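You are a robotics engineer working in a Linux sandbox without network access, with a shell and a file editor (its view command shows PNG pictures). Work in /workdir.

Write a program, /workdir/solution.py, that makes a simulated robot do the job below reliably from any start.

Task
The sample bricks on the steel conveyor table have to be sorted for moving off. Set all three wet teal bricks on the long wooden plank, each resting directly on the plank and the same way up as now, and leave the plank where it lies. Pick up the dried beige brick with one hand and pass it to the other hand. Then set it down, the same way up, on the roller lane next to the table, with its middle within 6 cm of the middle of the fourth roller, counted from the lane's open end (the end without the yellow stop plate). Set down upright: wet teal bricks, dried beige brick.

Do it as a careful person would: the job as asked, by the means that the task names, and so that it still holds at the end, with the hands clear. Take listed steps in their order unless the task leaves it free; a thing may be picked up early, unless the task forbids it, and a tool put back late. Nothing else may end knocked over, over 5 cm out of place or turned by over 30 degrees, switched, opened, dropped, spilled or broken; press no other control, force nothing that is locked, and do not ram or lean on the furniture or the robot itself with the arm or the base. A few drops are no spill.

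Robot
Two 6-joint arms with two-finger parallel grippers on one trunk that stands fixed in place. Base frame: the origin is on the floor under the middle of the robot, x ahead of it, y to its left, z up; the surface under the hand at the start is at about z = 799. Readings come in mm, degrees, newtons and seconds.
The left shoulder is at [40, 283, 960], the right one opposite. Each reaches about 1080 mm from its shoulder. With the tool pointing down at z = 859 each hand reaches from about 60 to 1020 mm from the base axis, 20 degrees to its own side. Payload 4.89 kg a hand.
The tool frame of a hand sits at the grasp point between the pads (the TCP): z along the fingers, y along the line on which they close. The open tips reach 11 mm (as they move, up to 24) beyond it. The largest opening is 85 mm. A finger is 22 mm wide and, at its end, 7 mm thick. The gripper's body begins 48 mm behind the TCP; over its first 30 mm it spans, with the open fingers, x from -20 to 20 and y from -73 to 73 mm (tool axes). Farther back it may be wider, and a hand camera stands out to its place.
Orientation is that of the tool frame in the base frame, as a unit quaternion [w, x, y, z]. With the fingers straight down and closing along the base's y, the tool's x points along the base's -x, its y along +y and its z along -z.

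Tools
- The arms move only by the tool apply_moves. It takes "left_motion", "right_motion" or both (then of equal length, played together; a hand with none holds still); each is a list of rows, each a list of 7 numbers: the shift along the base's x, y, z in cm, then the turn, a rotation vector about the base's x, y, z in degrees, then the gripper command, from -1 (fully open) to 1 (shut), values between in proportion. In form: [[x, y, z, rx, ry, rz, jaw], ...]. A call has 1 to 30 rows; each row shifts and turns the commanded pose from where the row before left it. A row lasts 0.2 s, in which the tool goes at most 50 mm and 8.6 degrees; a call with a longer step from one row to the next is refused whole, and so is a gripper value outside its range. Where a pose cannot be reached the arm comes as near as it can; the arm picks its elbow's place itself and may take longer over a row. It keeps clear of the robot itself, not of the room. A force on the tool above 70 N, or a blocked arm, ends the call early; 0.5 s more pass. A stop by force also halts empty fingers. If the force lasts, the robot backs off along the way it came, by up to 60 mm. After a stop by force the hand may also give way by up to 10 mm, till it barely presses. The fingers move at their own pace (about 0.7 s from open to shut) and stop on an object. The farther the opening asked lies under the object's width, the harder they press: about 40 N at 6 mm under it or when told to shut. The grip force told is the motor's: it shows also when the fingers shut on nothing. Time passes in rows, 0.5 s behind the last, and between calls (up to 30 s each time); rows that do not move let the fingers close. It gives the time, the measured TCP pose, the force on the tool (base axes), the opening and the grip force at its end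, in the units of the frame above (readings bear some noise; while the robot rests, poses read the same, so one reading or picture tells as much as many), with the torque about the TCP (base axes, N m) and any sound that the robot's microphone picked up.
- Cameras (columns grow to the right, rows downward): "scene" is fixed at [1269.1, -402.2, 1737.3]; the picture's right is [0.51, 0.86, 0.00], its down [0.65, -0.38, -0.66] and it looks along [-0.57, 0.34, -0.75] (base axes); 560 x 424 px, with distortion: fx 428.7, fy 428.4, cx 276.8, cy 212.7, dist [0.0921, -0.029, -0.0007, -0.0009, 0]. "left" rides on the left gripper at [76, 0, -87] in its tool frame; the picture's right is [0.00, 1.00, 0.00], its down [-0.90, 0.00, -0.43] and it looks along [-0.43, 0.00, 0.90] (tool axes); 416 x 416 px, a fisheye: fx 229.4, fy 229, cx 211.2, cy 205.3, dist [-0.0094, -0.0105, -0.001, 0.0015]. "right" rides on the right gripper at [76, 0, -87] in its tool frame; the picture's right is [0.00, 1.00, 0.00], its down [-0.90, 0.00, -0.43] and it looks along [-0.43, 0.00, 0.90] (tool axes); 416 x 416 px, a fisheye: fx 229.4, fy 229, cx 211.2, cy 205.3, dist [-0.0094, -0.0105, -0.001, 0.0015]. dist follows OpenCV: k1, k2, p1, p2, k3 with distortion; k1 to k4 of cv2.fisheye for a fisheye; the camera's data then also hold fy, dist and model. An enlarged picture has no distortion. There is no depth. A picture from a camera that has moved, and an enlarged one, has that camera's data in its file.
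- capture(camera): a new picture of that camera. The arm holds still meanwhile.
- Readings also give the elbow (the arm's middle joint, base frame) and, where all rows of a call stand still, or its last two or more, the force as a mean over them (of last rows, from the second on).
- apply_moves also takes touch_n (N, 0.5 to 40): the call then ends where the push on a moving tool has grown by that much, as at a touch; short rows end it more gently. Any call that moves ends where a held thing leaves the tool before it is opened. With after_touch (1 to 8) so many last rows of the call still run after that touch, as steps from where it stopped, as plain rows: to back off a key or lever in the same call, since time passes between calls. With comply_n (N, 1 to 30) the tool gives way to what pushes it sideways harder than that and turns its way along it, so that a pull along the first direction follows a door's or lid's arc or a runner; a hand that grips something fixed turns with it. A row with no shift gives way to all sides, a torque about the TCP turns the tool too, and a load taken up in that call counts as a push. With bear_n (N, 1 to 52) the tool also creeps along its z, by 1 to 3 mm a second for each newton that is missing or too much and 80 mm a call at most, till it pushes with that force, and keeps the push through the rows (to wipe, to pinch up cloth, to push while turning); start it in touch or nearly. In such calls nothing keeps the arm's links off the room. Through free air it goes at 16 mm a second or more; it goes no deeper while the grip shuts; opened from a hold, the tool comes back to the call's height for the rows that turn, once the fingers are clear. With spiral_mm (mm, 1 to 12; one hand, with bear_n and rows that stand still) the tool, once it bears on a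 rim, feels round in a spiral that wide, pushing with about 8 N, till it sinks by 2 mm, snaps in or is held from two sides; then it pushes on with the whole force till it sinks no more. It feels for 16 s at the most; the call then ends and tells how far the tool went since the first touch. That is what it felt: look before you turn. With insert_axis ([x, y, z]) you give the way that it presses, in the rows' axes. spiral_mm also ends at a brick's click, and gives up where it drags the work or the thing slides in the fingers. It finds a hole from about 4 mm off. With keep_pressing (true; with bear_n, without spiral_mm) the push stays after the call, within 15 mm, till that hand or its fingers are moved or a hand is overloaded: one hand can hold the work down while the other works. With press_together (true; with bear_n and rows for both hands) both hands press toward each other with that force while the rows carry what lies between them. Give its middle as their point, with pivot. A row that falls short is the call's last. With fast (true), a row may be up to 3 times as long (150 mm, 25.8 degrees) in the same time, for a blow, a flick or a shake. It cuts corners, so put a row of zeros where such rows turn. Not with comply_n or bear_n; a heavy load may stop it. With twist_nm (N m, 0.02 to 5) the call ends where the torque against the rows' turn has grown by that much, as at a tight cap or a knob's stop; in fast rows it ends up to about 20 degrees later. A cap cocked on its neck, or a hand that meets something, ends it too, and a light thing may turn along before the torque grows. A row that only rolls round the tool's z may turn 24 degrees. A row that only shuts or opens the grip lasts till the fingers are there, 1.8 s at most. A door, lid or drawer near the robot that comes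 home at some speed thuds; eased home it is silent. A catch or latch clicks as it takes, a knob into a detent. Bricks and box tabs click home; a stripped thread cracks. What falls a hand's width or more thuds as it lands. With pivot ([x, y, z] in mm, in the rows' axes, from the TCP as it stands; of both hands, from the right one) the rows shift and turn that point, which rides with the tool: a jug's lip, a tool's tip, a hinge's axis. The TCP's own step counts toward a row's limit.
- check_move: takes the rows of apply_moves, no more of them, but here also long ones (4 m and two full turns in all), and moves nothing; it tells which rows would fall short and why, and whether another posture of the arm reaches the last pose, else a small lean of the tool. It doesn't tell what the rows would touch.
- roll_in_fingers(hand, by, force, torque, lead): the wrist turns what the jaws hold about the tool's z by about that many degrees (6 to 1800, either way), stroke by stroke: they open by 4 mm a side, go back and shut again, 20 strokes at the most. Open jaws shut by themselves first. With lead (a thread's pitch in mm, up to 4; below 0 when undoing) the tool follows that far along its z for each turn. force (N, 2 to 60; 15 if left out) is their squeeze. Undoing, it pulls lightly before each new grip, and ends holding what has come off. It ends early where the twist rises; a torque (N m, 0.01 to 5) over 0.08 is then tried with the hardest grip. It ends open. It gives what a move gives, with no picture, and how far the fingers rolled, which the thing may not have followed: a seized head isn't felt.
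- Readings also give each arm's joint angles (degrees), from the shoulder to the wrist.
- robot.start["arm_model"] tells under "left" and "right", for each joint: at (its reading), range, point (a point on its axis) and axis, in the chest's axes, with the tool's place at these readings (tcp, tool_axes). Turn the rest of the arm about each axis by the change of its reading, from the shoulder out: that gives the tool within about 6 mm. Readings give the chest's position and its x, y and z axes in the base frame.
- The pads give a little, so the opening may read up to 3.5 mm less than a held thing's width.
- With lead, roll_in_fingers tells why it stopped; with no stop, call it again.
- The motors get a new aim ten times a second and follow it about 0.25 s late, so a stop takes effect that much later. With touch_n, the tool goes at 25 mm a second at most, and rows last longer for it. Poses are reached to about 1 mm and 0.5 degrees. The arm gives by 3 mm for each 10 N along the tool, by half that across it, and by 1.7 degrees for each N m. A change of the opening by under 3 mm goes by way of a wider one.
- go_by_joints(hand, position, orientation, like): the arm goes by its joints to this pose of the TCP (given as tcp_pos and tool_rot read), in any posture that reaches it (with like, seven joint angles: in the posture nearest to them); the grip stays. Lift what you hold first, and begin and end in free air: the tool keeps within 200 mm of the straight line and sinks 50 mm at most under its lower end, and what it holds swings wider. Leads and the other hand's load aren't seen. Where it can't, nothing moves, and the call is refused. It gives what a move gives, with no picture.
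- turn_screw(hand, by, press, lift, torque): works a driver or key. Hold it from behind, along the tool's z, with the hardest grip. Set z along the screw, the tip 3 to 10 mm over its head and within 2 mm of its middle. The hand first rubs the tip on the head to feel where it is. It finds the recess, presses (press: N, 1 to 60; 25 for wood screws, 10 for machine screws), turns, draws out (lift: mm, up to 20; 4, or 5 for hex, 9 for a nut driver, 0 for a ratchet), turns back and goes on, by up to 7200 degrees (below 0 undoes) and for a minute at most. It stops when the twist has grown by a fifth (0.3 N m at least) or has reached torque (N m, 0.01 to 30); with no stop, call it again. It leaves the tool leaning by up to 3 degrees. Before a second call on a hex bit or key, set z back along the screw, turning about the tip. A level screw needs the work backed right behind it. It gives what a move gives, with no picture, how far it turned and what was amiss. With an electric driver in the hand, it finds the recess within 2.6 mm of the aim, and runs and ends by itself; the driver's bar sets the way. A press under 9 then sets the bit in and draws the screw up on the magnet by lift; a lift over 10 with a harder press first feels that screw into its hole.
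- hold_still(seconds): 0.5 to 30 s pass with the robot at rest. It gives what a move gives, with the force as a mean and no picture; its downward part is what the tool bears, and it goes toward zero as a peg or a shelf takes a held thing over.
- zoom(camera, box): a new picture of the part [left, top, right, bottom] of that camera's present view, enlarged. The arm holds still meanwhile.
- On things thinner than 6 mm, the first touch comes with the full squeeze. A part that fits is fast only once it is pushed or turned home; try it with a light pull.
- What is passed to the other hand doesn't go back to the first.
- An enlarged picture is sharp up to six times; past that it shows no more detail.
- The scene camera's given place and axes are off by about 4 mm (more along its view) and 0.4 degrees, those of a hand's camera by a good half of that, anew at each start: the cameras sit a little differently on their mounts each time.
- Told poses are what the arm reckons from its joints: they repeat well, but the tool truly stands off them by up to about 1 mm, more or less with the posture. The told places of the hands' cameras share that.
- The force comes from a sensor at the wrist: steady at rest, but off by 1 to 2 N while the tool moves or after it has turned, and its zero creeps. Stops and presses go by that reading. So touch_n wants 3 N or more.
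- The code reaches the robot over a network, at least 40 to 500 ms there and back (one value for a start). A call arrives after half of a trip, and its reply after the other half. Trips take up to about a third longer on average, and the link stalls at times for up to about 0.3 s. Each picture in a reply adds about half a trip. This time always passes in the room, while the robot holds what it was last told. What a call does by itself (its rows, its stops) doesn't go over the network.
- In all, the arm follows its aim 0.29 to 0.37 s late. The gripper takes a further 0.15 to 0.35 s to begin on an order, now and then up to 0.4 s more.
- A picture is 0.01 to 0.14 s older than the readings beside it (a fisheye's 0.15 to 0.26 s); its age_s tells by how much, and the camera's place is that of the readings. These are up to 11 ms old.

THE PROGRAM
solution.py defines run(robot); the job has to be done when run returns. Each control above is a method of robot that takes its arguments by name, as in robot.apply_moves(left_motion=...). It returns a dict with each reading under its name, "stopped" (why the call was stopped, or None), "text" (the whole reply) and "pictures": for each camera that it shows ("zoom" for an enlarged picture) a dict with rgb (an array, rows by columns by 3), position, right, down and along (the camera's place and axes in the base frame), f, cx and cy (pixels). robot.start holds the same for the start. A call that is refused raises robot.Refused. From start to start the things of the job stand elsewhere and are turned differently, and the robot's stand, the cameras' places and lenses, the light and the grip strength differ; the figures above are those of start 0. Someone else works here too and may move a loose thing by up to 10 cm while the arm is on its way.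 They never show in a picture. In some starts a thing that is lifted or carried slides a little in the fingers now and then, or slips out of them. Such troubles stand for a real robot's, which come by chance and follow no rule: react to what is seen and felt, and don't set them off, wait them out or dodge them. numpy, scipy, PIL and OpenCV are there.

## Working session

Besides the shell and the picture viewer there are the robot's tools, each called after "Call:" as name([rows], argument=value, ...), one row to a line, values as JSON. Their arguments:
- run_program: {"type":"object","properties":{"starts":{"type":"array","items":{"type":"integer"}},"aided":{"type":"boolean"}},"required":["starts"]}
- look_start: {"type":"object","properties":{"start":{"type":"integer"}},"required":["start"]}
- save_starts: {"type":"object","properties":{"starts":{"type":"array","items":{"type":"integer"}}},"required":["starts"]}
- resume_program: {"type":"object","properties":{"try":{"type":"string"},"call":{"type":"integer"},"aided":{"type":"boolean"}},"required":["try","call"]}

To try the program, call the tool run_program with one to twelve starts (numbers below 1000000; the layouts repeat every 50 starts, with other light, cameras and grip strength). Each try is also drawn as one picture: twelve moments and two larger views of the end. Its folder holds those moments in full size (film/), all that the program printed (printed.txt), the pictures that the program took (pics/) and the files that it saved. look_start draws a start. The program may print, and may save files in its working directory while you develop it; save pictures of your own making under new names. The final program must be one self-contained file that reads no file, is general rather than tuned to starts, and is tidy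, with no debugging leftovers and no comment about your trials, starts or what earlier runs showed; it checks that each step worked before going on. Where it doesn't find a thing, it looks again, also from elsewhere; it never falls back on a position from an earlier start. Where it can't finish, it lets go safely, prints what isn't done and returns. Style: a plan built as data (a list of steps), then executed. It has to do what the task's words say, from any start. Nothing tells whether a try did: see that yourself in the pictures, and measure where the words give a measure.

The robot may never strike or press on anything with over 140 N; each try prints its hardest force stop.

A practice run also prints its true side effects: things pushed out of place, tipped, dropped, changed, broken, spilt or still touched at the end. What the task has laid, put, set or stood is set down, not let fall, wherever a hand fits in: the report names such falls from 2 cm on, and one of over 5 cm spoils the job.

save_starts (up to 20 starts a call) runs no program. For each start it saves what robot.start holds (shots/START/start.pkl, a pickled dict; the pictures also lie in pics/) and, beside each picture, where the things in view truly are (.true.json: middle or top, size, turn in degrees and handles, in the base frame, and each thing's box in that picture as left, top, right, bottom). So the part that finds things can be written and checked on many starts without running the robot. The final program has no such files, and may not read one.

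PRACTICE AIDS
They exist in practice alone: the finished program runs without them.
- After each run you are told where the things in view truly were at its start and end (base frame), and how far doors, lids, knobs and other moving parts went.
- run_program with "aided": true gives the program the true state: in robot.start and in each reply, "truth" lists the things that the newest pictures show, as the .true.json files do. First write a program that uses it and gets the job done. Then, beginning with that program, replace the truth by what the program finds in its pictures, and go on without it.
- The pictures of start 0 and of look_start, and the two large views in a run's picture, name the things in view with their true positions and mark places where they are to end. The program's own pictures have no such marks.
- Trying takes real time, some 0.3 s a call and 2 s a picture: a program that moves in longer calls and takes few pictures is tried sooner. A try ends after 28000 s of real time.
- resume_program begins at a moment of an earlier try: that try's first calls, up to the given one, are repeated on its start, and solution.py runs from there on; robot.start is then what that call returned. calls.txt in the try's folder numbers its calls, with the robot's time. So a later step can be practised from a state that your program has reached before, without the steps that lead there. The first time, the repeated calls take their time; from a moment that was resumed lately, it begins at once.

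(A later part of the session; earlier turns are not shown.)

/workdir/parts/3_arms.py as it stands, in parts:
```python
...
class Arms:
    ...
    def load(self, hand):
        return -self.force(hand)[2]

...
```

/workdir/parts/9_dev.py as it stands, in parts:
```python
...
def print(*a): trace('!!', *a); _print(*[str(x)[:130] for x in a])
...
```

Call:
run_program(starts=[50,1,3,57,60,65], aided=true)

```text
start 50: the program ran to its end; ended at 830 s after 427 calls; force stops 0; side effects: dry brick tipped; dry brick was dropped, not set down; dried brick was let fall 15 cm into its place; picture: runs/024_start50/film.png
truly, at the start (base frame, mm): wet brick middle [581.0, 338.0, 860.0], turned -167.0 degrees; wooden plank middle [889.0, 250.0, 811.0], turned 0.0 degrees; wet brick middle [630.0, -90.0, 860.0], turned -177.0 degrees; wet brick middle [537.0, 87.0, 860.0], turned -27.0 degrees; dried brick middle [528.0, 605.0, 856.0], turned 77.0 degrees; roller lane top [520.0, -380.0, 800.0], turned -90.0 degrees; third lane roller middle [513.0, -380.0, 780.0], turned to 0.0 degrees (shut 0.0, open 360.0); second lane roller middle [469.0, -380.0, 780.0], turned to 0.0 degrees (shut 0.0, open 360.0); fourth lane roller middle [557.0, -380.0, 780.0], turned to 0.0 degrees (shut 0.0, open 360.0); first lane roller middle [425.0, -380.0, 780.0], turned to 0.0 degrees (shut 0.0, open 360.0); fifth lane roller middle [601.0, -380.0, 780.0], turned to 0.0 degrees (shut 0.0, open 360.0); sixth lane roller middle [645.0, -380.0, 780.0], turned to 0.0 degrees (shut 0.0, open 360.0); seventh lane roller middle [689.0, -380.0, 780.0], turned to 0.0 degrees (shut 0.0, open 360.0)
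truly, at the end (base frame, mm): wet brick middle [859.0, 311.0, 882.0], turned -180.0 degrees; wooden plank middle [890.0, 250.0, 811.0], turned 0.0 degrees; wet brick middle [831.0, -32.0, 882.0], turned 180.0 degrees; wet brick middle [852.0, 143.0, 882.0], turned 0.0 degrees; dried brick middle [588.0, 224.0, 836.0], turned -11.0 degrees; roller lane top [520.0, -380.0, 800.0], turned -90.0 degrees
truly, parts that move: third lane roller turns from 0 (shut) to 360 (open) degrees: 0 at the start, 0 to 0 on the way, 0 at the end; second lane roller turns from 0 (shut) to 360 (open) degrees: 0 at the start, 0 to 0 on the way, 0 at the end; fourth lane roller turns from 0 (shut) to 360 (open) degrees: 0 at the start, 0 to 0 on the way, 0 at the end; first lane roller turns from 0 (shut) to 360 (open) degrees: 0 at the start, 0 to 0 on the way, 0 at the end; fifth lane roller turns from 0 (shut) to 360 (open) degrees: 0 at the start, 0 to 0 on the way, 0 at the end; sixth lane roller turns from 0 (shut) to 360 (open) degrees: 0 at the start, 0 to 0 on the way, 0 at the end; seventh lane roller turns from 0 (shut) to 360 (open) degrees: 0 at the start, 0 to 0 on the way, 0 at the end; speed dial turns from -60 (shut) to 60 (open) degrees: 0 at the start, 0 to 0 on the way, 0 at the end
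While trying to set the third wet brick on the plank: the brick has slid to the finger tips and needs a new grip
While trying to set the third wet brick on the plank: stopped in row 13 (left hand): the held thing left the tool; the commanded p
While trying to set the third wet brick on the plank: stopped in row 9 (left hand): the held thing left the tool; the commanded po
While trying to set the third wet brick on the plank: stopped in row 11 (left hand): the held thing left the tool; the commanded p
While trying to pass the dried brick to the other hand: stopped in row 3 (right hand): the arm was blocked (forearm on something o
While trying to pass the dried brick to the other hand: cannot find the dried brick standing upright
While trying to pass the dried brick to the other hand: cannot find the dried brick standing upright
While trying to pass the dried brick to the other hand: cannot find the dried brick standing upright
While trying to pass the dried brick to the other hand: cannot find the dried brick standing upright
While trying to pass the dried brick to the other hand: cannot find the dried brick standing upright
While trying to pass the dried brick to the other hand: cannot find the dried brick standing upright
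While trying to pass the dried brick to the other hand: cannot find the dried brick standing upright
While trying to pass the dried brick to the other hand: cannot find the dried brick standing upright
Not done: pass the dried brick to the other hand; set the dried brick on the fourth roller

start 1: the program ran to its end; ended at 593 s after 343 calls; force stops 0; side effects: dry brick tipped; dry brick was dropped, not set down; pressed on conveyor table with the arm or base; dried brick was let fall 19 cm into its place; picture: runs/024_start1/film.png
truly, at the start (base frame, mm): wet brick middle [535.0, 350.0, 860.0], turned 0.0 degrees; wooden plank middle [795.0, 300.0, 811.0], turned 0.0 degrees; wet brick middle [535.0, -10.0, 860.0], turned 0.0 degrees; wet brick middle [549.0, 188.0, 860.0], turned -20.0 degrees; dried brick middle [598.0, 611.0, 856.0], turned 117.0 degrees; roller lane top [570.0, -330.0, 800.0], turned -90.0 degrees; second lane roller middle [519.0, -330.0, 780.0], turned to 0.0 degrees (shut 0.0, open 360.0); first lane roller middle [475.0, -330.0, 780.0], turned to 0.0 degrees (shut 0.0, open 360.0); third lane roller middle [563.0, -330.0, 780.0], turned to 0.0 degrees (shut 0.0, open 360.0); fourth lane roller middle [607.0, -330.0, 780.0], turned to 0.0 degrees (shut 0.0, open 360.0); fifth lane roller middle [651.0, -330.0, 780.0], turned to 0.0 degrees (shut 0.0, open 360.0); sixth lane roller middle [695.0, -330.0, 780.0], turned to 0.0 degrees (shut 0.0, open 360.0); seventh lane roller middle [739.0, -330.0, 780.0], turned to 0.0 degrees (shut 0.0, open 360.0)
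truly, at the end (base frame, mm): wet brick middle [776.0, 346.0, 882.0], turned 1.0 degrees; wooden plank middle [796.0, 300.0, 811.0], turned 0.0 degrees; wet brick middle [771.0, 0.0, 882.0], turned 0.0 degrees; wet brick middle [773.0, 212.0, 882.0], turned 0.0 degrees; dried brick middle [476.0, 179.0, 836.0], turned -166.0 degrees; roller lane top [570.0, -330.0, 800.0], turned -90.0 degrees
truly, parts that move: second lane roller turns from 0 (shut) to 360 (open) degrees: 0 at the start, 0 to 0 on the way, 0 at the end; first lane roller turns from 0 (shut) to 360 (open) degrees: 0 at the start, 0 to 0 on the way, 0 at the end; third lane roller turns from 0 (shut) to 360 (open) degrees: 0 at the start, 0 to 0 on the way, 0 at the end; fourth lane roller turns from 0 (shut) to 360 (open) degrees: 0 at the start, 0 to 0 on the way, 0 at the end; fifth lane roller turns from 0 (shut) to 360 (open) degrees: 0 at the start, 0 to 0 on the way, 0 at the end; sixth lane roller turns from 0 (shut) to 360 (open) degrees: 0 at the start, 0 to 0 on the way, 0 at the end; seventh lane roller turns from 0 (shut) to 360 (open) degrees: 0 at the start, 0 to 0 on the way, 0 at the end; start button slides from 0 (shut) to 5 (open) mm: -0 at the start, -0 to -0 on the way, -0 at the end
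While trying to pass the dried brick to the other hand: the hand keeps being stopped
While trying to pass the dried brick to the other hand: cannot find the dried brick standing upright
While trying to pass the dried brick to the other hand: cannot find the dried brick standing upright
While trying to pass the dried brick to the other hand: cannot find the dried brick standing upright
While trying to pass the dried brick to the other hand: cannot find the dried brick standing upright
While trying to pass the dried brick to the other hand: cannot find the dried brick standing upright
While trying to pass the dried brick to the other hand: cannot find the dried brick standing upright
While trying to pass the dried brick to the other hand: cannot find the dried brick standing upright
While trying to pass the dried brick to the other hand: cannot find the dried brick standing upright
Not done: pass the dried brick to the other hand; set the dried brick on the fourth roller

start 3: the program ran to its end; ended at 422 s after 199 calls; force stops 0; side effects: none; picture: runs/024_start3/film.png
truly, at the start (base frame, mm): wet brick middle [631.0, 475.0, 860.0], turned 29.0 degrees; wooden plank middle [903.0, 379.0, 811.0], turned 180.0 degrees; wet brick middle [696.0, -64.0, 860.0], turned -10.0 degrees; wet brick middle [683.0, 216.0, 860.0], turned 79.0 degrees; dried brick middle [648.0, 738.0, 856.0], turned 113.0 degrees; roller lane top [620.0, -330.0, 800.0], turned -90.0 degrees; first lane roller middle [525.0, -330.0, 780.0], turned to 0.0 degrees (shut 0.0, open 360.0); second lane roller middle [569.0, -330.0, 780.0], turned to 0.0 degrees (shut 0.0, open 360.0); third lane roller middle [613.0, -330.0, 780.0], turned to 0.0 degrees (shut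 0.0, open 360.0); fourth lane roller middle [657.0, -330.0, 780.0], turned to 0.0 degrees (shut 0.0, open 360.0); fifth lane roller middle [701.0, -330.0, 780.0], turned to 0.0 degrees (shut 0.0, open 360.0); sixth lane roller middle [745.0, -330.0, 780.0], turned to 0.0 degrees (shut 0.0, open 360.0); seventh lane roller middle [789.0, -330.0, 780.0], turned to 0.0 degrees (shut 0.0, open 360.0)
truly, at the end (base frame, mm): wet brick middle [882.0, 435.0, 882.0], turned 0.0 degrees; wooden plank middle [903.0, 379.0, 811.0], turned 180.0 degrees; wet brick middle [883.0, 79.0, 882.0], turned -1.0 degrees; wet brick middle [882.0, 298.0, 882.0], turned 179.0 degrees; dried brick middle [663.0, -331.0, 856.0], turned 180.0 degrees
truly, parts that move: first lane roller turns from 0 (shut) to 360 (open) degrees: 0 at the start, 0 to 0 on the way, 0 at the end; second lane roller turns from 0 (shut) to 360 (open) degrees: 0 at the start, 0 to 0 on the way, 0 at the end; third lane roller turns from 0 (shut) to 360 (open) degrees: 0 at the start, 0 to 0 on the way, 0 at the end; fourth lane roller turns from 0 (shut) to 360 (open) degrees: 0 at the start, 0 to 0 on the way, 0 at the end; fifth lane roller turns from 0 (shut) to 360 (open) degrees: 0 at the start, 0 to 0 on the way, 0 at the end; sixth lane roller turns from 0 (shut) to 360 (open) degrees: 0 at the start, 0 to 0 on the way, 0 at the end; seventh lane roller turns from 0 (shut) to 360 (open) degrees: 0 at the start, 0 to 0 on the way, 0 at the end; speed dial turns from -60 (shut) to 60 (open) degrees: 0 at the start, 0 to 0 on the way, 0 at the end

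start 57: the program ran to its end; ended at 486 s after 231 calls; force stops 0; side effects: none; picture: runs/024_start57/film.png
truly, at the start (base frame, mm): wet brick middle [614.0, 381.0, 860.0], turned -146.0 degrees; wooden plank middle [880.0, 353.0, 811.0], turned 0.0 degrees; wet brick middle [621.0, -67.0, 860.0], turned 14.0 degrees; wet brick middle [655.0, 131.0, 860.0], turned 160.0 degrees; dried brick middle [658.0, 643.0, 856.0], turned 155.0 degrees; roller lane top [620.0, -380.0, 800.0], turned -90.0 degrees; fourth lane roller middle [657.0, -380.0, 780.0], turned to 0.0 degrees (shut 0.0, open 360.0); third lane roller middle [613.0, -380.0, 780.0], turned to 0.0 degrees (shut 0.0, open 360.0); fifth lane roller middle [701.0, -380.0, 780.0], turned to 0.0 degrees (shut 0.0, open 360.0); second lane roller middle [569.0, -380.0, 780.0], turned to 0.0 degrees (shut 0.0, open 360.0); sixth lane roller middle [745.0, -380.0, 780.0], turned to 0.0 degrees (shut 0.0, open 360.0); first lane roller middle [525.0, -380.0, 780.0], turned to 0.0 degrees (shut 0.0, open 360.0); seventh lane roller middle [789.0, -380.0, 780.0], turned to 0.0 degrees (shut 0.0, open 360.0); eighth lane roller middle [833.0, -380.0, 780.0], turned to 0.0 degrees (shut 0.0, open 360.0); ninth lane roller middle [877.0, -380.0, 780.0], turned to 0.0 degrees (shut 0.0, open 360.0); tenth lane roller middle [921.0, -380.0, 780.0], turned to 0.0 degrees (shut 0.0, open 360.0)
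truly, at the end (base frame, mm): wet brick middle [854.0, 323.0, 882.0], turned -180.0 degrees; wooden plank middle [880.0, 353.0, 811.0], turned 0.0 degrees; wet brick middle [853.0, 53.0, 882.0], turned -1.0 degrees; wet brick middle [860.0, 188.0, 882.0], turned 180.0 degrees; dried brick middle [660.0, -379.0, 856.0], turned -180.0 degrees; first lane roller middle [525.0, -380.0, 780.0], turned to 0.0 degrees (shut 0.0, open 360.0)
truly, parts that move: fourth lane roller turns from 0 (shut) to 360 (open) degrees: 0 at the start, 0 to 0 on the way, 0 at the end; third lane roller turns from 0 (shut) to 360 (open) degrees: 0 at the start, 0 to 0 on the way, 0 at the end; fifth lane roller turns from 0 (shut) to 360 (open) degrees: 0 at the start, 0 to 0 on the way, 0 at the end; second lane roller turns from 0 (shut) to 360 (open) degrees: 0 at the start, 0 to 0 on the way, 0 at the end; sixth lane roller turns from 0 (shut) to 360 (open) degrees: 0 at the start, 0 to 0 on the way, 0 at the end; first lane roller turns from 0 (shut) to 360 (open) degrees: 0 at the start, 0 to 0 on the way, 0 at the end; seventh lane roller turns from 0 (shut) to 360 (open) degrees: 0 at the start, 0 to 0 on the way, 0 at the end; eighth lane roller turns from 0 (shut) to 360 (open) degrees: 0 at the start, 0 to 0 on the way, 0 at the end
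While trying to set the third wet brick on the plank: the brick has slid to the finger tips and needs a new grip

start 60: the program ran to its end; ended at 386 s after 207 calls; force stops 0; side effects: none; picture: runs/024_start60/film.png
truly, at the start (base frame, mm): wet brick middle [535.0, 445.0, 860.0], turned 142.0 degrees; wooden plank middle [785.0, 314.0, 811.0], turned -179.0 degrees; wet brick middle [523.0, 5.0, 860.0], turned -175.0 degrees; wet brick middle [539.0, 183.0, 860.0], turned -14.0 degrees; dried brick middle [545.0, 727.0, 856.0], turned -168.0 degrees; roller lane top [520.0, -330.0, 800.0], turned -90.0 degrees; fourth lane roller middle [557.0, -330.0, 780.0], turned to 0.0 degrees (shut 0.0, open 360.0); fifth lane roller middle [601.0, -330.0, 780.0], turned to 0.0 degrees (shut 0.0, open 360.0); third lane roller middle [513.0, -330.0, 780.0], turned to 0.0 degrees (shut 0.0, open 360.0); sixth lane roller middle [645.0, -330.0, 780.0], turned to 0.0 degrees (shut 0.0, open 360.0); second lane roller middle [469.0, -330.0, 780.0], turned to 0.0 degrees (shut 0.0, open 360.0); seventh lane roller middle [689.0, -330.0, 780.0], turned to 0.0 degrees (shut 0.0, open 360.0); first lane roller middle [425.0, -330.0, 780.0], turned to 0.0 degrees (shut 0.0, open 360.0); eighth lane roller middle [733.0, -330.0, 780.0], turned to 0.0 degrees (shut 0.0, open 360.0); ninth lane roller middle [777.0, -330.0, 780.0], turned to 0.0 degrees (shut 0.0, open 360.0); tenth lane roller middle [821.0, -330.0, 780.0], turned to 0.0 degrees (shut 0.0, open 360.0)
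truly, at the end (base frame, mm): wet brick middle [760.0, 532.0, 882.0], turned -180.0 degrees; wooden plank middle [786.0, 314.0, 811.0], turned -179.0 degrees; wet brick middle [770.0, 14.0, 882.0], turned -179.0 degrees; wet brick middle [768.0, 217.0, 882.0], turned 0.0 degrees; dried brick middle [562.0, -330.0, 856.0], turned 180.0 degrees; first lane roller middle [425.0, -330.0, 780.0], turned to -0.0 degrees (shut 0.0, open 360.0); second lane roller middle [469.0, -330.0, 780.0], turned to -0.0 degrees (shut 0.0, open 360.0)
truly, parts that move: fourth lane roller turns from 0 (shut) to 360 (open) degrees: 0 at the start, 0 to 0 on the way, -0 at the end; fifth lane roller turns from 0 (shut) to 360 (open) degrees: 0 at the start, 0 to 0 on the way, -0 at the end; third lane roller turns from 0 (shut) to 360 (open) degrees: 0 at the start, 0 to 0 on the way, -0 at the end; sixth lane roller turns from 0 (shut) to 360 (open) degrees: 0 at the start, 0 to 0 on the way, -0 at the end; second lane roller turns from 0 (shut) to 360 (open) degrees: 0 at the start, 0 to 0 on the way, -0 at the end; seventh lane roller turns from 0 (shut) to 360 (open) degrees: 0 at the start, 0 to 0 on the way, -0 at the end; first lane roller turns from 0 (shut) to 360 (open) degrees: 0 at the start, 0 to 0 on the way, -0 at the end; eighth lane roller turns from 0 (shut) to 360 (open) degrees: 0 at the start, 0 to 0 on the way, -0 at the end
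While trying to set the first wet brick on the plank: stopped in row 14 (left hand): the held thing left the tool; the commanded p
While trying to set the second wet brick on the plank: stopped in row 8 (left hand): the held thing left the tool; the commanded p

start 65: the program ran to its end; ended at 356 s after 197 calls; force stops 0; side effects: none; picture: runs/024_start65/film.png
truly, at the start (base frame, mm): wet brick middle [593.0, 281.0, 860.0], turned 5.0 degrees; wooden plank middle [880.0, 268.0, 811.0], turned 0.0 degrees; wet brick middle [642.0, -59.0, 860.0], turned -174.0 degrees; wet brick middle [621.0, 109.0, 860.0], turned 158.0 degrees; dried brick middle [715.0, 561.0, 856.0], turned 95.0 degrees; roller lane top [620.0, -330.0, 800.0], turned -90.0 degrees; second lane roller middle [569.0, -330.0, 780.0], turned to 0.0 degrees (shut 0.0, open 360.0); third lane roller middle [613.0, -330.0, 780.0], turned to 0.0 degrees (shut 0.0, open 360.0); first lane roller middle [525.0, -330.0, 780.0], turned to 0.0 degrees (shut 0.0, open 360.0); fourth lane roller middle [657.0, -330.0, 780.0], turned to 0.0 degrees (shut 0.0, open 360.0); fifth lane roller middle [701.0, -330.0, 780.0], turned to 0.0 degrees (shut 0.0, open 360.0); sixth lane roller middle [745.0, -330.0, 780.0], turned to 0.0 degrees (shut 0.0, open 360.0); seventh lane roller middle [789.0, -330.0, 780.0], turned to 0.0 degrees (shut 0.0, open 360.0); eighth lane roller middle [833.0, -330.0, 780.0], turned to 0.0 degrees (shut 0.0, open 360.0)
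truly, at the end (base frame, mm): wet brick middle [863.0, 272.0, 882.0], turned 0.0 degrees; wooden plank middle [881.0, 268.0, 811.0], turned 0.0 degrees; wet brick middle [859.0, -34.0, 882.0], turned 180.0 degrees; wet brick middle [861.0, 138.0, 882.0], turned 180.0 degrees; dried brick middle [663.0, -327.0, 856.0], turned 179.0 degrees
truly, parts that move: second lane roller turns from 0 (shut) to 360 (open) degrees: 0 at the start, 0 to 0 on the way, -0 at the end; third lane roller turns from 0 (shut) to 360 (open) degrees: 0 at the start, 0 to 0 on the way, -0 at the end; first lane roller turns from 0 (shut) to 360 (open) degrees: 0 at the start, 0 to 0 on the way, -0 at the end; fourth lane roller turns from 0 (shut) to 360 (open) degrees: 0 at the start, 0 to 0 on the way, -0 at the end; fifth lane roller turns from 0 (shut) to 360 (open) degrees: 0 at the start, 0 to 0 on the way, -0 at the end; sixth lane roller turns from 0 (shut) to 360 (open) degrees: 0 at the start, 0 to 0 on the way, -0 at the end; seventh lane roller turns from 0 (shut) to 360 (open) degrees: 0 at the start, 0 to 0 on the way, -0 at the end; eighth lane roller turns from 0 (shut) to 360 (open) degrees: 0 at the start, 0 to 0 on the way, -0 at the end
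```

```bash
cd /workdir; python3 - <<'P'
import pickle
st = pickle.load(open('shots/0/start.pkl','rb'))
print(st['arm_model']['right'])
P
```

```text
{'at': [-5.19, 0.32, 0.0, 97.04, 97.41, 90.05, -5.25], 'range': [[-170.0, 170.0], [-95.0, 112.0], [0.0, 0.0], [2.0, 164.0], [-66.0, 273.0], [-170.0, 170.0], [-175.0, 175.0]], 'point': [[60.0, -420.0, 0.0], [72.5, -282.6, 0.0], [72.5, -282.6, 0.0], [63.0, -413.2, 425.0], [450.2, -448.4, 374.8], [461.7, -321.9, 374.8], [561.4, -331.1, 274.9]], 'axis': [[0.0, 0.0, 1.0], [0.0905, 0.9959, 0.0], [0.0, 0.0, 0.0], [0.0905, 0.9959, 0.0], [-0.0905, -0.9959, 0.0], [-0.9959, 0.0905, -0.0008], [0.0008, -0.0009, -1.0]], 'slides': [False, False, False, False, False, False, False], 'tcp': [561.5, -331.2, 132.8], 'tool_axes': [[-1.0, -0.001, -0.0008], [-0.001, 1.0, -0.0009], [0.0008, -0.0009, -1.0]]}
```

```bash
cd /workdir; grep -v relax runs/024_start50/trace.txt | awk '/turn_dri/{f=1} f' | head -50 | cut -c1-330; echo; grep -v relax runs/024_start1/trace.txt | awk '/turn_dri/{f=1} f' | head -50 | cut -c1-330
```

```text
413 turn_dri l [527 605 891  40   0   0] F [  0   2 -11] w 73.2 g 21 | [524 603 856] y45 t0 in [ -3   0 -35] 
418 turn_dri l [527 602 893   2   0   0] F [ 1 -1 -4] w 77.1 g 21 | [521 601 856] y14 t0 in [ -6  -1 -37] 
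436 survey [831.4 -32.2 882. ] y-1 e0 | [852.7 143.  882. ] y-0 e1 | [859.9 311.7 882. ] y0 e1 | [520.9 602.  856.5] y13 e1 | [891.5 249.5 811. ] y-0 e2 r4 [ 560. -380.] F0 [ 0 -1 -1] [ 1  1 -1]
453 close_on l [504 680 891  13   0 -90] F [ 0  0 -1] w 58.4 g 0 | [521 601 856] y13 t0 in [ -1  36 -80] 
456 close_on l [516 626 893  14   0 -90] F [0 0 0] w 58.4 g 0 | [521 601 856] y13 t0 in [ -1  37 -26] 
459 close_on l [516 626 892  14   0 -90] F [-1 -1  0] w 41.6 g 21 | [521 601 856] y13 t0 in [ -1  36 -26] 
462 carry l [516 627 914  14   0 -90] F [  0   0 -30] w 41.6 g 20 | [522 602 878] y13 t1 in [ -1  36 -26] 
   grip left [ 24.7   1.  -90.8]  err [ 1.   2.6 -0.3] yaw -0.2 roll 1.0/1
465 carry l [516 627 915  14   0 -91] F [  0   0 -31] w 41.6 g 21 | [521 601 880] y13 t0 in [ -1  35 -26] 
   grip left [ 24.7   0.7 -91.3]  err [ 0.3  2.3 -0.9] yaw -0.1 roll 0.4/0
471 carry l [ 517  456  938    7    0 -103] F [  0  -1 -30] w 43.5 g 20 | [521 424 908] y7 t9 in [  0  37 -25] 
   grip left [ 24.5   1.1 -94.5]  err [-0.5  3.  -1.3] yaw -0.9 roll -8.6/9
477 carry l [ 521  281  937    1    0 -107] F [  1   0 -30] w 46.8 g 21 | [520 249 906] y1 t5 in [ -1  39 -22] 
   grip left [  24.9    2.9 -101. ]  err [-0.2  3.8 -2.2] yaw -2.7 roll -5.6/4
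484 join_in r [517 117 954  -2   0  84] F [ 0 -3 -2] w 85.3 g 0 | [521 249 905] y1 t3 in [   0  -35 -136] STOP stopped in row 3 (right hand): the arm was blocked (forearm on something outside); the commanded pose is now t
!! While trying to pass the dried brick to the other hand: stopped in row 3 (right hand): the arm was blocked (forearm on something outside); the commanded pose is now the measured one
490 level l [ 521  278  940    1    0 -101] F [  0   0 -31] w 47.6 g 22 | [521 249 905] y1 t3 in [  0  39 -21] 
549 release l [ 561  284  890    4    0 -101] F [ 1 -1  2] w 62.4 g 0 | [565 255 856] y6 t0 in [  2  39 -22] 
551 release l [ 559  290  898    4   -1 -101] F [ 0 -4 -2] w 62.4 g 0 | [565 255 856] y6 t0 in [  3  48 -27] STOP stopped in row 4 (left hand): the arm was blocked (hand on something outside); the commanded pose is now the m
558 survey l [ 660  109 1250  -80    0    0] F [2 0 5] w 62.9 g 0 | [852 143 882] y0 t0 in [   0  195 -368] 
562 survey l [ 640  380 1250    0  -12    0] F [0 0 4] w 62.9 g 0 | [859 311 882] y-180 t0 in [ 137  -70 -405] 
566 survey l [ 660  639 1250   80    0    0] F [-1  0  1] w 62.9 g 0 | [859 311 882] y-180 t0 in [-288 -252 -368] 
566 survey MISSING the dried brick standing upright F0 [-1  0  1] [ 1  0 -1]
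574 survey l [ 620  780 1201  -20   -8    0] F [ 1 -1  4] w 62.9 g 0 | [859 311 882] y-180 t0 in [ 337 -359 -369] 
579 survey l [ 700  330 1220   70    0    0] F [0 1 1] w 62.9 g 0 | [859 311 882] y-180 t0 in [  36 -154 -339] 
584 survey l [ 561  450 1230  -30  -15    0] F [1 0 4] w 62.9 g 0 | [588 224 836] y-11 t90 in [  32 -182 -415] 
584 survey MISSING the dried brick standing upright F0 [1 0 4] [ 1  1 -2]
!! While trying to pass the dried brick to the other hand: cannot find the dried brick standing upright
592 release l [ 549  457 1287  -30  -15    0] F [ 1 -1  4] w 62.9 g 0 | [588 224 836] y-11 t90 in [  30 -183 -474] 
604 survey MISSING the dried brick standing upright F0 [0 0 0] [ 1  0 -1]
621 survey MISSING the dried brick standing upright F0 [1 0 4] [ 0  0 -1]
!! While trying to pass the dried brick to the other hand: cannot find the dried brick standing upright
639 survey MISSING the dried brick standing upright F0 [0 0 1] [ 1  1 -1]
656 survey MISSING the dried brick standing upright F0 [1 0 4] [ 1  1 -2]
!! While trying to pass the dried brick to the other hand: cannot find the dried brick standing upright
674 survey MISSING the dried brick standing upright F0 [0 0 0] [1 1 0]
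691 survey MISSING the dried brick standing upright F0 [ 1 -1  4] [ 0  0 -1]
!! While trying to pass the dried brick to the other hand: cannot find the dried brick standing upright
709 survey MISSING the dried brick standing upright F0 [1 0 1] [1 1 0]
726 survey MISSING the dried brick standing upright F0 [ 1 -1  5] [ 1  0 -1]
!! While trying to pass the dried brick to the other hand: cannot find the dried brick standing upright
743 survey MISSING the dried brick standing upright F0 [0 0 1] [1 0 0]
760 survey MISSING the dried brick standing upright F0 [ 0 -1  4] [1 1 0]
!! While trying to pass the dried brick to the other hand: cannot find the dried brick standing upright
777 survey MISSING the dried brick standing upright F0 [0 0 1] [0 0 0]
795 survey MISSING the dried brick standing upright F0 [1 0 4] [ 1  1 -1]
!! While trying to pass the dried brick to the other hand: cannot find the dried brick standing upright
812 survey MISSING the dried brick standing upright F0 [ 0 -1  1] [1 1 0]
830 survey MISSING the dried brick standing upright F0 [ 1 -1  4] [ 1  1 -1]
!! While trying to pass the dried brick to the other hand: cannot find the dried brick standing upright

206 turn_dri l [499 607 890 -42   0   0] F [  0   2 -13] w 72.0 g 20 | [499 608 856] y136 t0 in [ -1   0 -34] 
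211 turn_dri l [499 601 892  -1   0   0] F [-2 -2 -3] w 74.0 g 20 | [498 601 856] y173 t0 in [ -1   0 -36] 
228 survey [774.8 347.6 882. ] y-0 e1 | [770.6  -1.9 882. ] y-0 e2 | [772.4 211.6 882. ] y-1 e1 | [497.5 601.5 856.5] y-7 e1 | [798.  300.1 811. ] y-0 e3 r4 [ 612. -332.] F0 [  4  -2 -10] [0 0 0]
243 close_on l [508 680 892  -7   0 -90] F [ 3 -5 -8] w 58.5 g 0 | [498 601 856] y173 t0 in [ -1  36 -80] 
246 close_on l [501 627 892  -7   0 -90] F [0 0 0] w 58.5 g 0 | [498 601 856] y173 t0 in [  0  36 -27] 
248 close_on l [501 627 892  -7   0 -90] F [0 0 0] w 41.5 g 19 | [498 601 856] y173 t0 in [  0  36 -27] 
252 carry l [502 627 915  -8   0 -89] F [ -2   1 -31] w 42.0 g 20 | [498 601 879] y172 t1 in [  0  36 -26] 
   grip left [ 26.4   0.1 -90.7]  err [ 0.1  0.3 -0.5] yaw 0.3 roll 1.3/1
254 carry l [482 628 914  -7   0 -91] F [ -1   0 -31] w 42.0 g 20 | [478 601 878] y172 t0 in [ -1  36 -27] 
   grip left [ 27.    0.  -90.4]  err [ 0.5 -0.2  0.3] yaw 0.5 roll -0.4/0
259 carry l [ 480  459  937   -4    0 -102] F [  0  -1 -32] w 46.5 g 20 | [478 429 904] y176 t2 in [  0  39 -23] 
   grip left [  29.6    0.4 -101.1]  err [ 0.  -0.2 -1.2] yaw -0.1 roll -1.4/1
263 carry l [ 480  290  938    0   -1 -110] F [  0  -1 -32] w 49.2 g 20 | [481 258 906] y-180 t1 in [  1  41 -19] STOP stopped in row 17 (left hand): the arm was blocked; the commanded pose is now the measured one
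   grip left [  31.     0.9 -108.3]  err [-0.6 -0.2 -3.4] yaw -0.6 roll -2.8/1
266 carry l [ 484  291  939    1   -1 -112] F [ -3   1 -35] w 49.2 g 20 | [485 257 909] y-179 t2 in [  0  40 -20] STOP stopped in row 4 (left hand): the arm was blocked (hand on something outside); the commanded pose is now the m
   grip left [  30.5    0.8 -108.1]  err [-0.6  0.6 -3.4] yaw -0.3 roll -3.4/1
269 carry l [ 489  291  939    2   -1 -112] F [  0  -2 -27] w 49.2 g 20 | [492 258 909] y-178 t2 in [  1  40 -20] STOP stopped in row 3 (left hand): the arm was blocked (hand on something outside); the commanded pose is now the m
   grip left [  31.     0.7 -107.8]  err [ 0.1 -0.4 -3.2] yaw -1.1 roll -3.5/2
273 carry l [ 496  293  938    3   -2 -112] F [ -4   0 -36] w 49.2 g 20 | [499 260 908] y-177 t2 in [  0  40 -20] STOP stopped in row 4 (left hand): the arm was blocked (hand on something outside); the commanded pose is now the m
   grip left [  31.3    0.6 -107.8]  err [-0.7  0.1 -2.9] yaw -1.2 roll -3.4/2
276 carry l [ 501  294  938    4   -3 -111] F [ -5   0 -36] w 49.2 g 20 | [505 261 908] y-176 t3 in [  1  40 -20] STOP stopped in row 4 (left hand): the arm was blocked (hand on something outside); the commanded pose is now the m
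   grip left [  30.9    0.5 -108.4]  err [-0.8  0.9 -3.8] yaw -1.3 roll -2.7/3
!! While trying to pass the dried brick to the other hand: the hand keeps being stopped
280 level l [ 502  294  937    4   -2 -109] F [  1  -2 -32] w 49.2 g 20 | [506 262 905] y-175 t3 in [  0  41 -20] 
329 release l [ 525  295  891    3    0 -102] F [ 0 -1  0] w 62.5 g 0 | [525 263 856] y-177 t0 in [ -2  41 -24] 
330 release l [ 524  295  891    3    0 -102] F [ 0  0 -2] w 62.5 g 0 | [525 263 856] y-177 t0 in [ -1  41 -25] STOP stopped in row 3 (left hand): the arm was blocked (hand on something outside); the commanded pose is now the m
337 survey l [ 661  110 1249  -80    0    0] F [-3  6  8] w 62.5 g 0 | [773 212 882] y0 t0 in [ -81  128 -367] 
340 survey l [ 640  379 1250    0  -12    0] F [-1  5  3] w 62.5 g 0 | [776 346 882] y1 t0 in [  57  -34 -388] 
344 survey l [ 659  640 1250   80    0    0] F [ 2  3 -2] w 62.5 g 0 | [776 346 882] y1 t0 in [-270 -165 -369] 
344 survey MISSING the dried brick standing upright F0 [ 2  3 -2] [0 0 0]
352 survey l [ 620  780 1199  -20   -8    0] F [-1  5  4] w 62.5 g 0 | [776 346 882] y1 t0 in [ 245 -356 -355] 
356 survey l [ 700  330 1220   70    0    0] F [ 1  5 -2] w 62.5 g 0 | [776 346 882] y1 t0 in [  41  -66 -338] 
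360 survey l [ 559  451 1231  -30  -15    0] F [-1  4  4] w 62.5 g 0 | [776 346 882] y1 t0 in [ 141   18 -400] 
360 survey MISSING the dried brick standing upright F0 [-1  4  4] [0 0 0]
!! While trying to pass the dried brick to the other hand: cannot find the dried brick standing upright
369 release l [ 547  458 1287  -30  -15    0] F [-1  4  5] w 62.5 g 0 | [776 346 882] y1 t0 in [ 141   19 -457] 
379 survey MISSING the dried brick standing upright F0 [ 1  3 -2] [0 0 0]
396 survey MISSING the dried brick standing upright F0 [-2  4  5] [0 0 0]
!! While trying to pass the dried brick to the other hand: cannot find the dried brick standing upright
412 survey MISSING the dried brick standing upright F0 [ 1  4 -3] [0 0 0]
428 survey MISSING the dried brick standing upright F0 [-2  4  5] [0 0 0]
!! While trying to pass the dried brick to the other hand: cannot find the dried brick standing upright
446 survey MISSING the dried brick standing upright F0 [ 2  4 -3] [0 0 1]
461 survey MISSING the dried brick standing upright F0 [-1  5  5] [0 0 0]
!! While trying to pass the dried brick to the other hand: cannot find the dried brick standing upright
478 survey MISSING the dried brick standing upright F0 [ 1  4 -2] [0 0 1]
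494 survey MISSING the dried brick standing upright F0 [-1  5  5] [0 0 0]
!! While trying to pass the dried brick to the other hand: cannot find the dried brick standing upright
511 survey MISSING the dried brick standing upright F0 [ 2  4 -2] [0 0 0]
527 survey MISSING the dried brick standing upright F0 [-1  4  5] [0 0 0]
```

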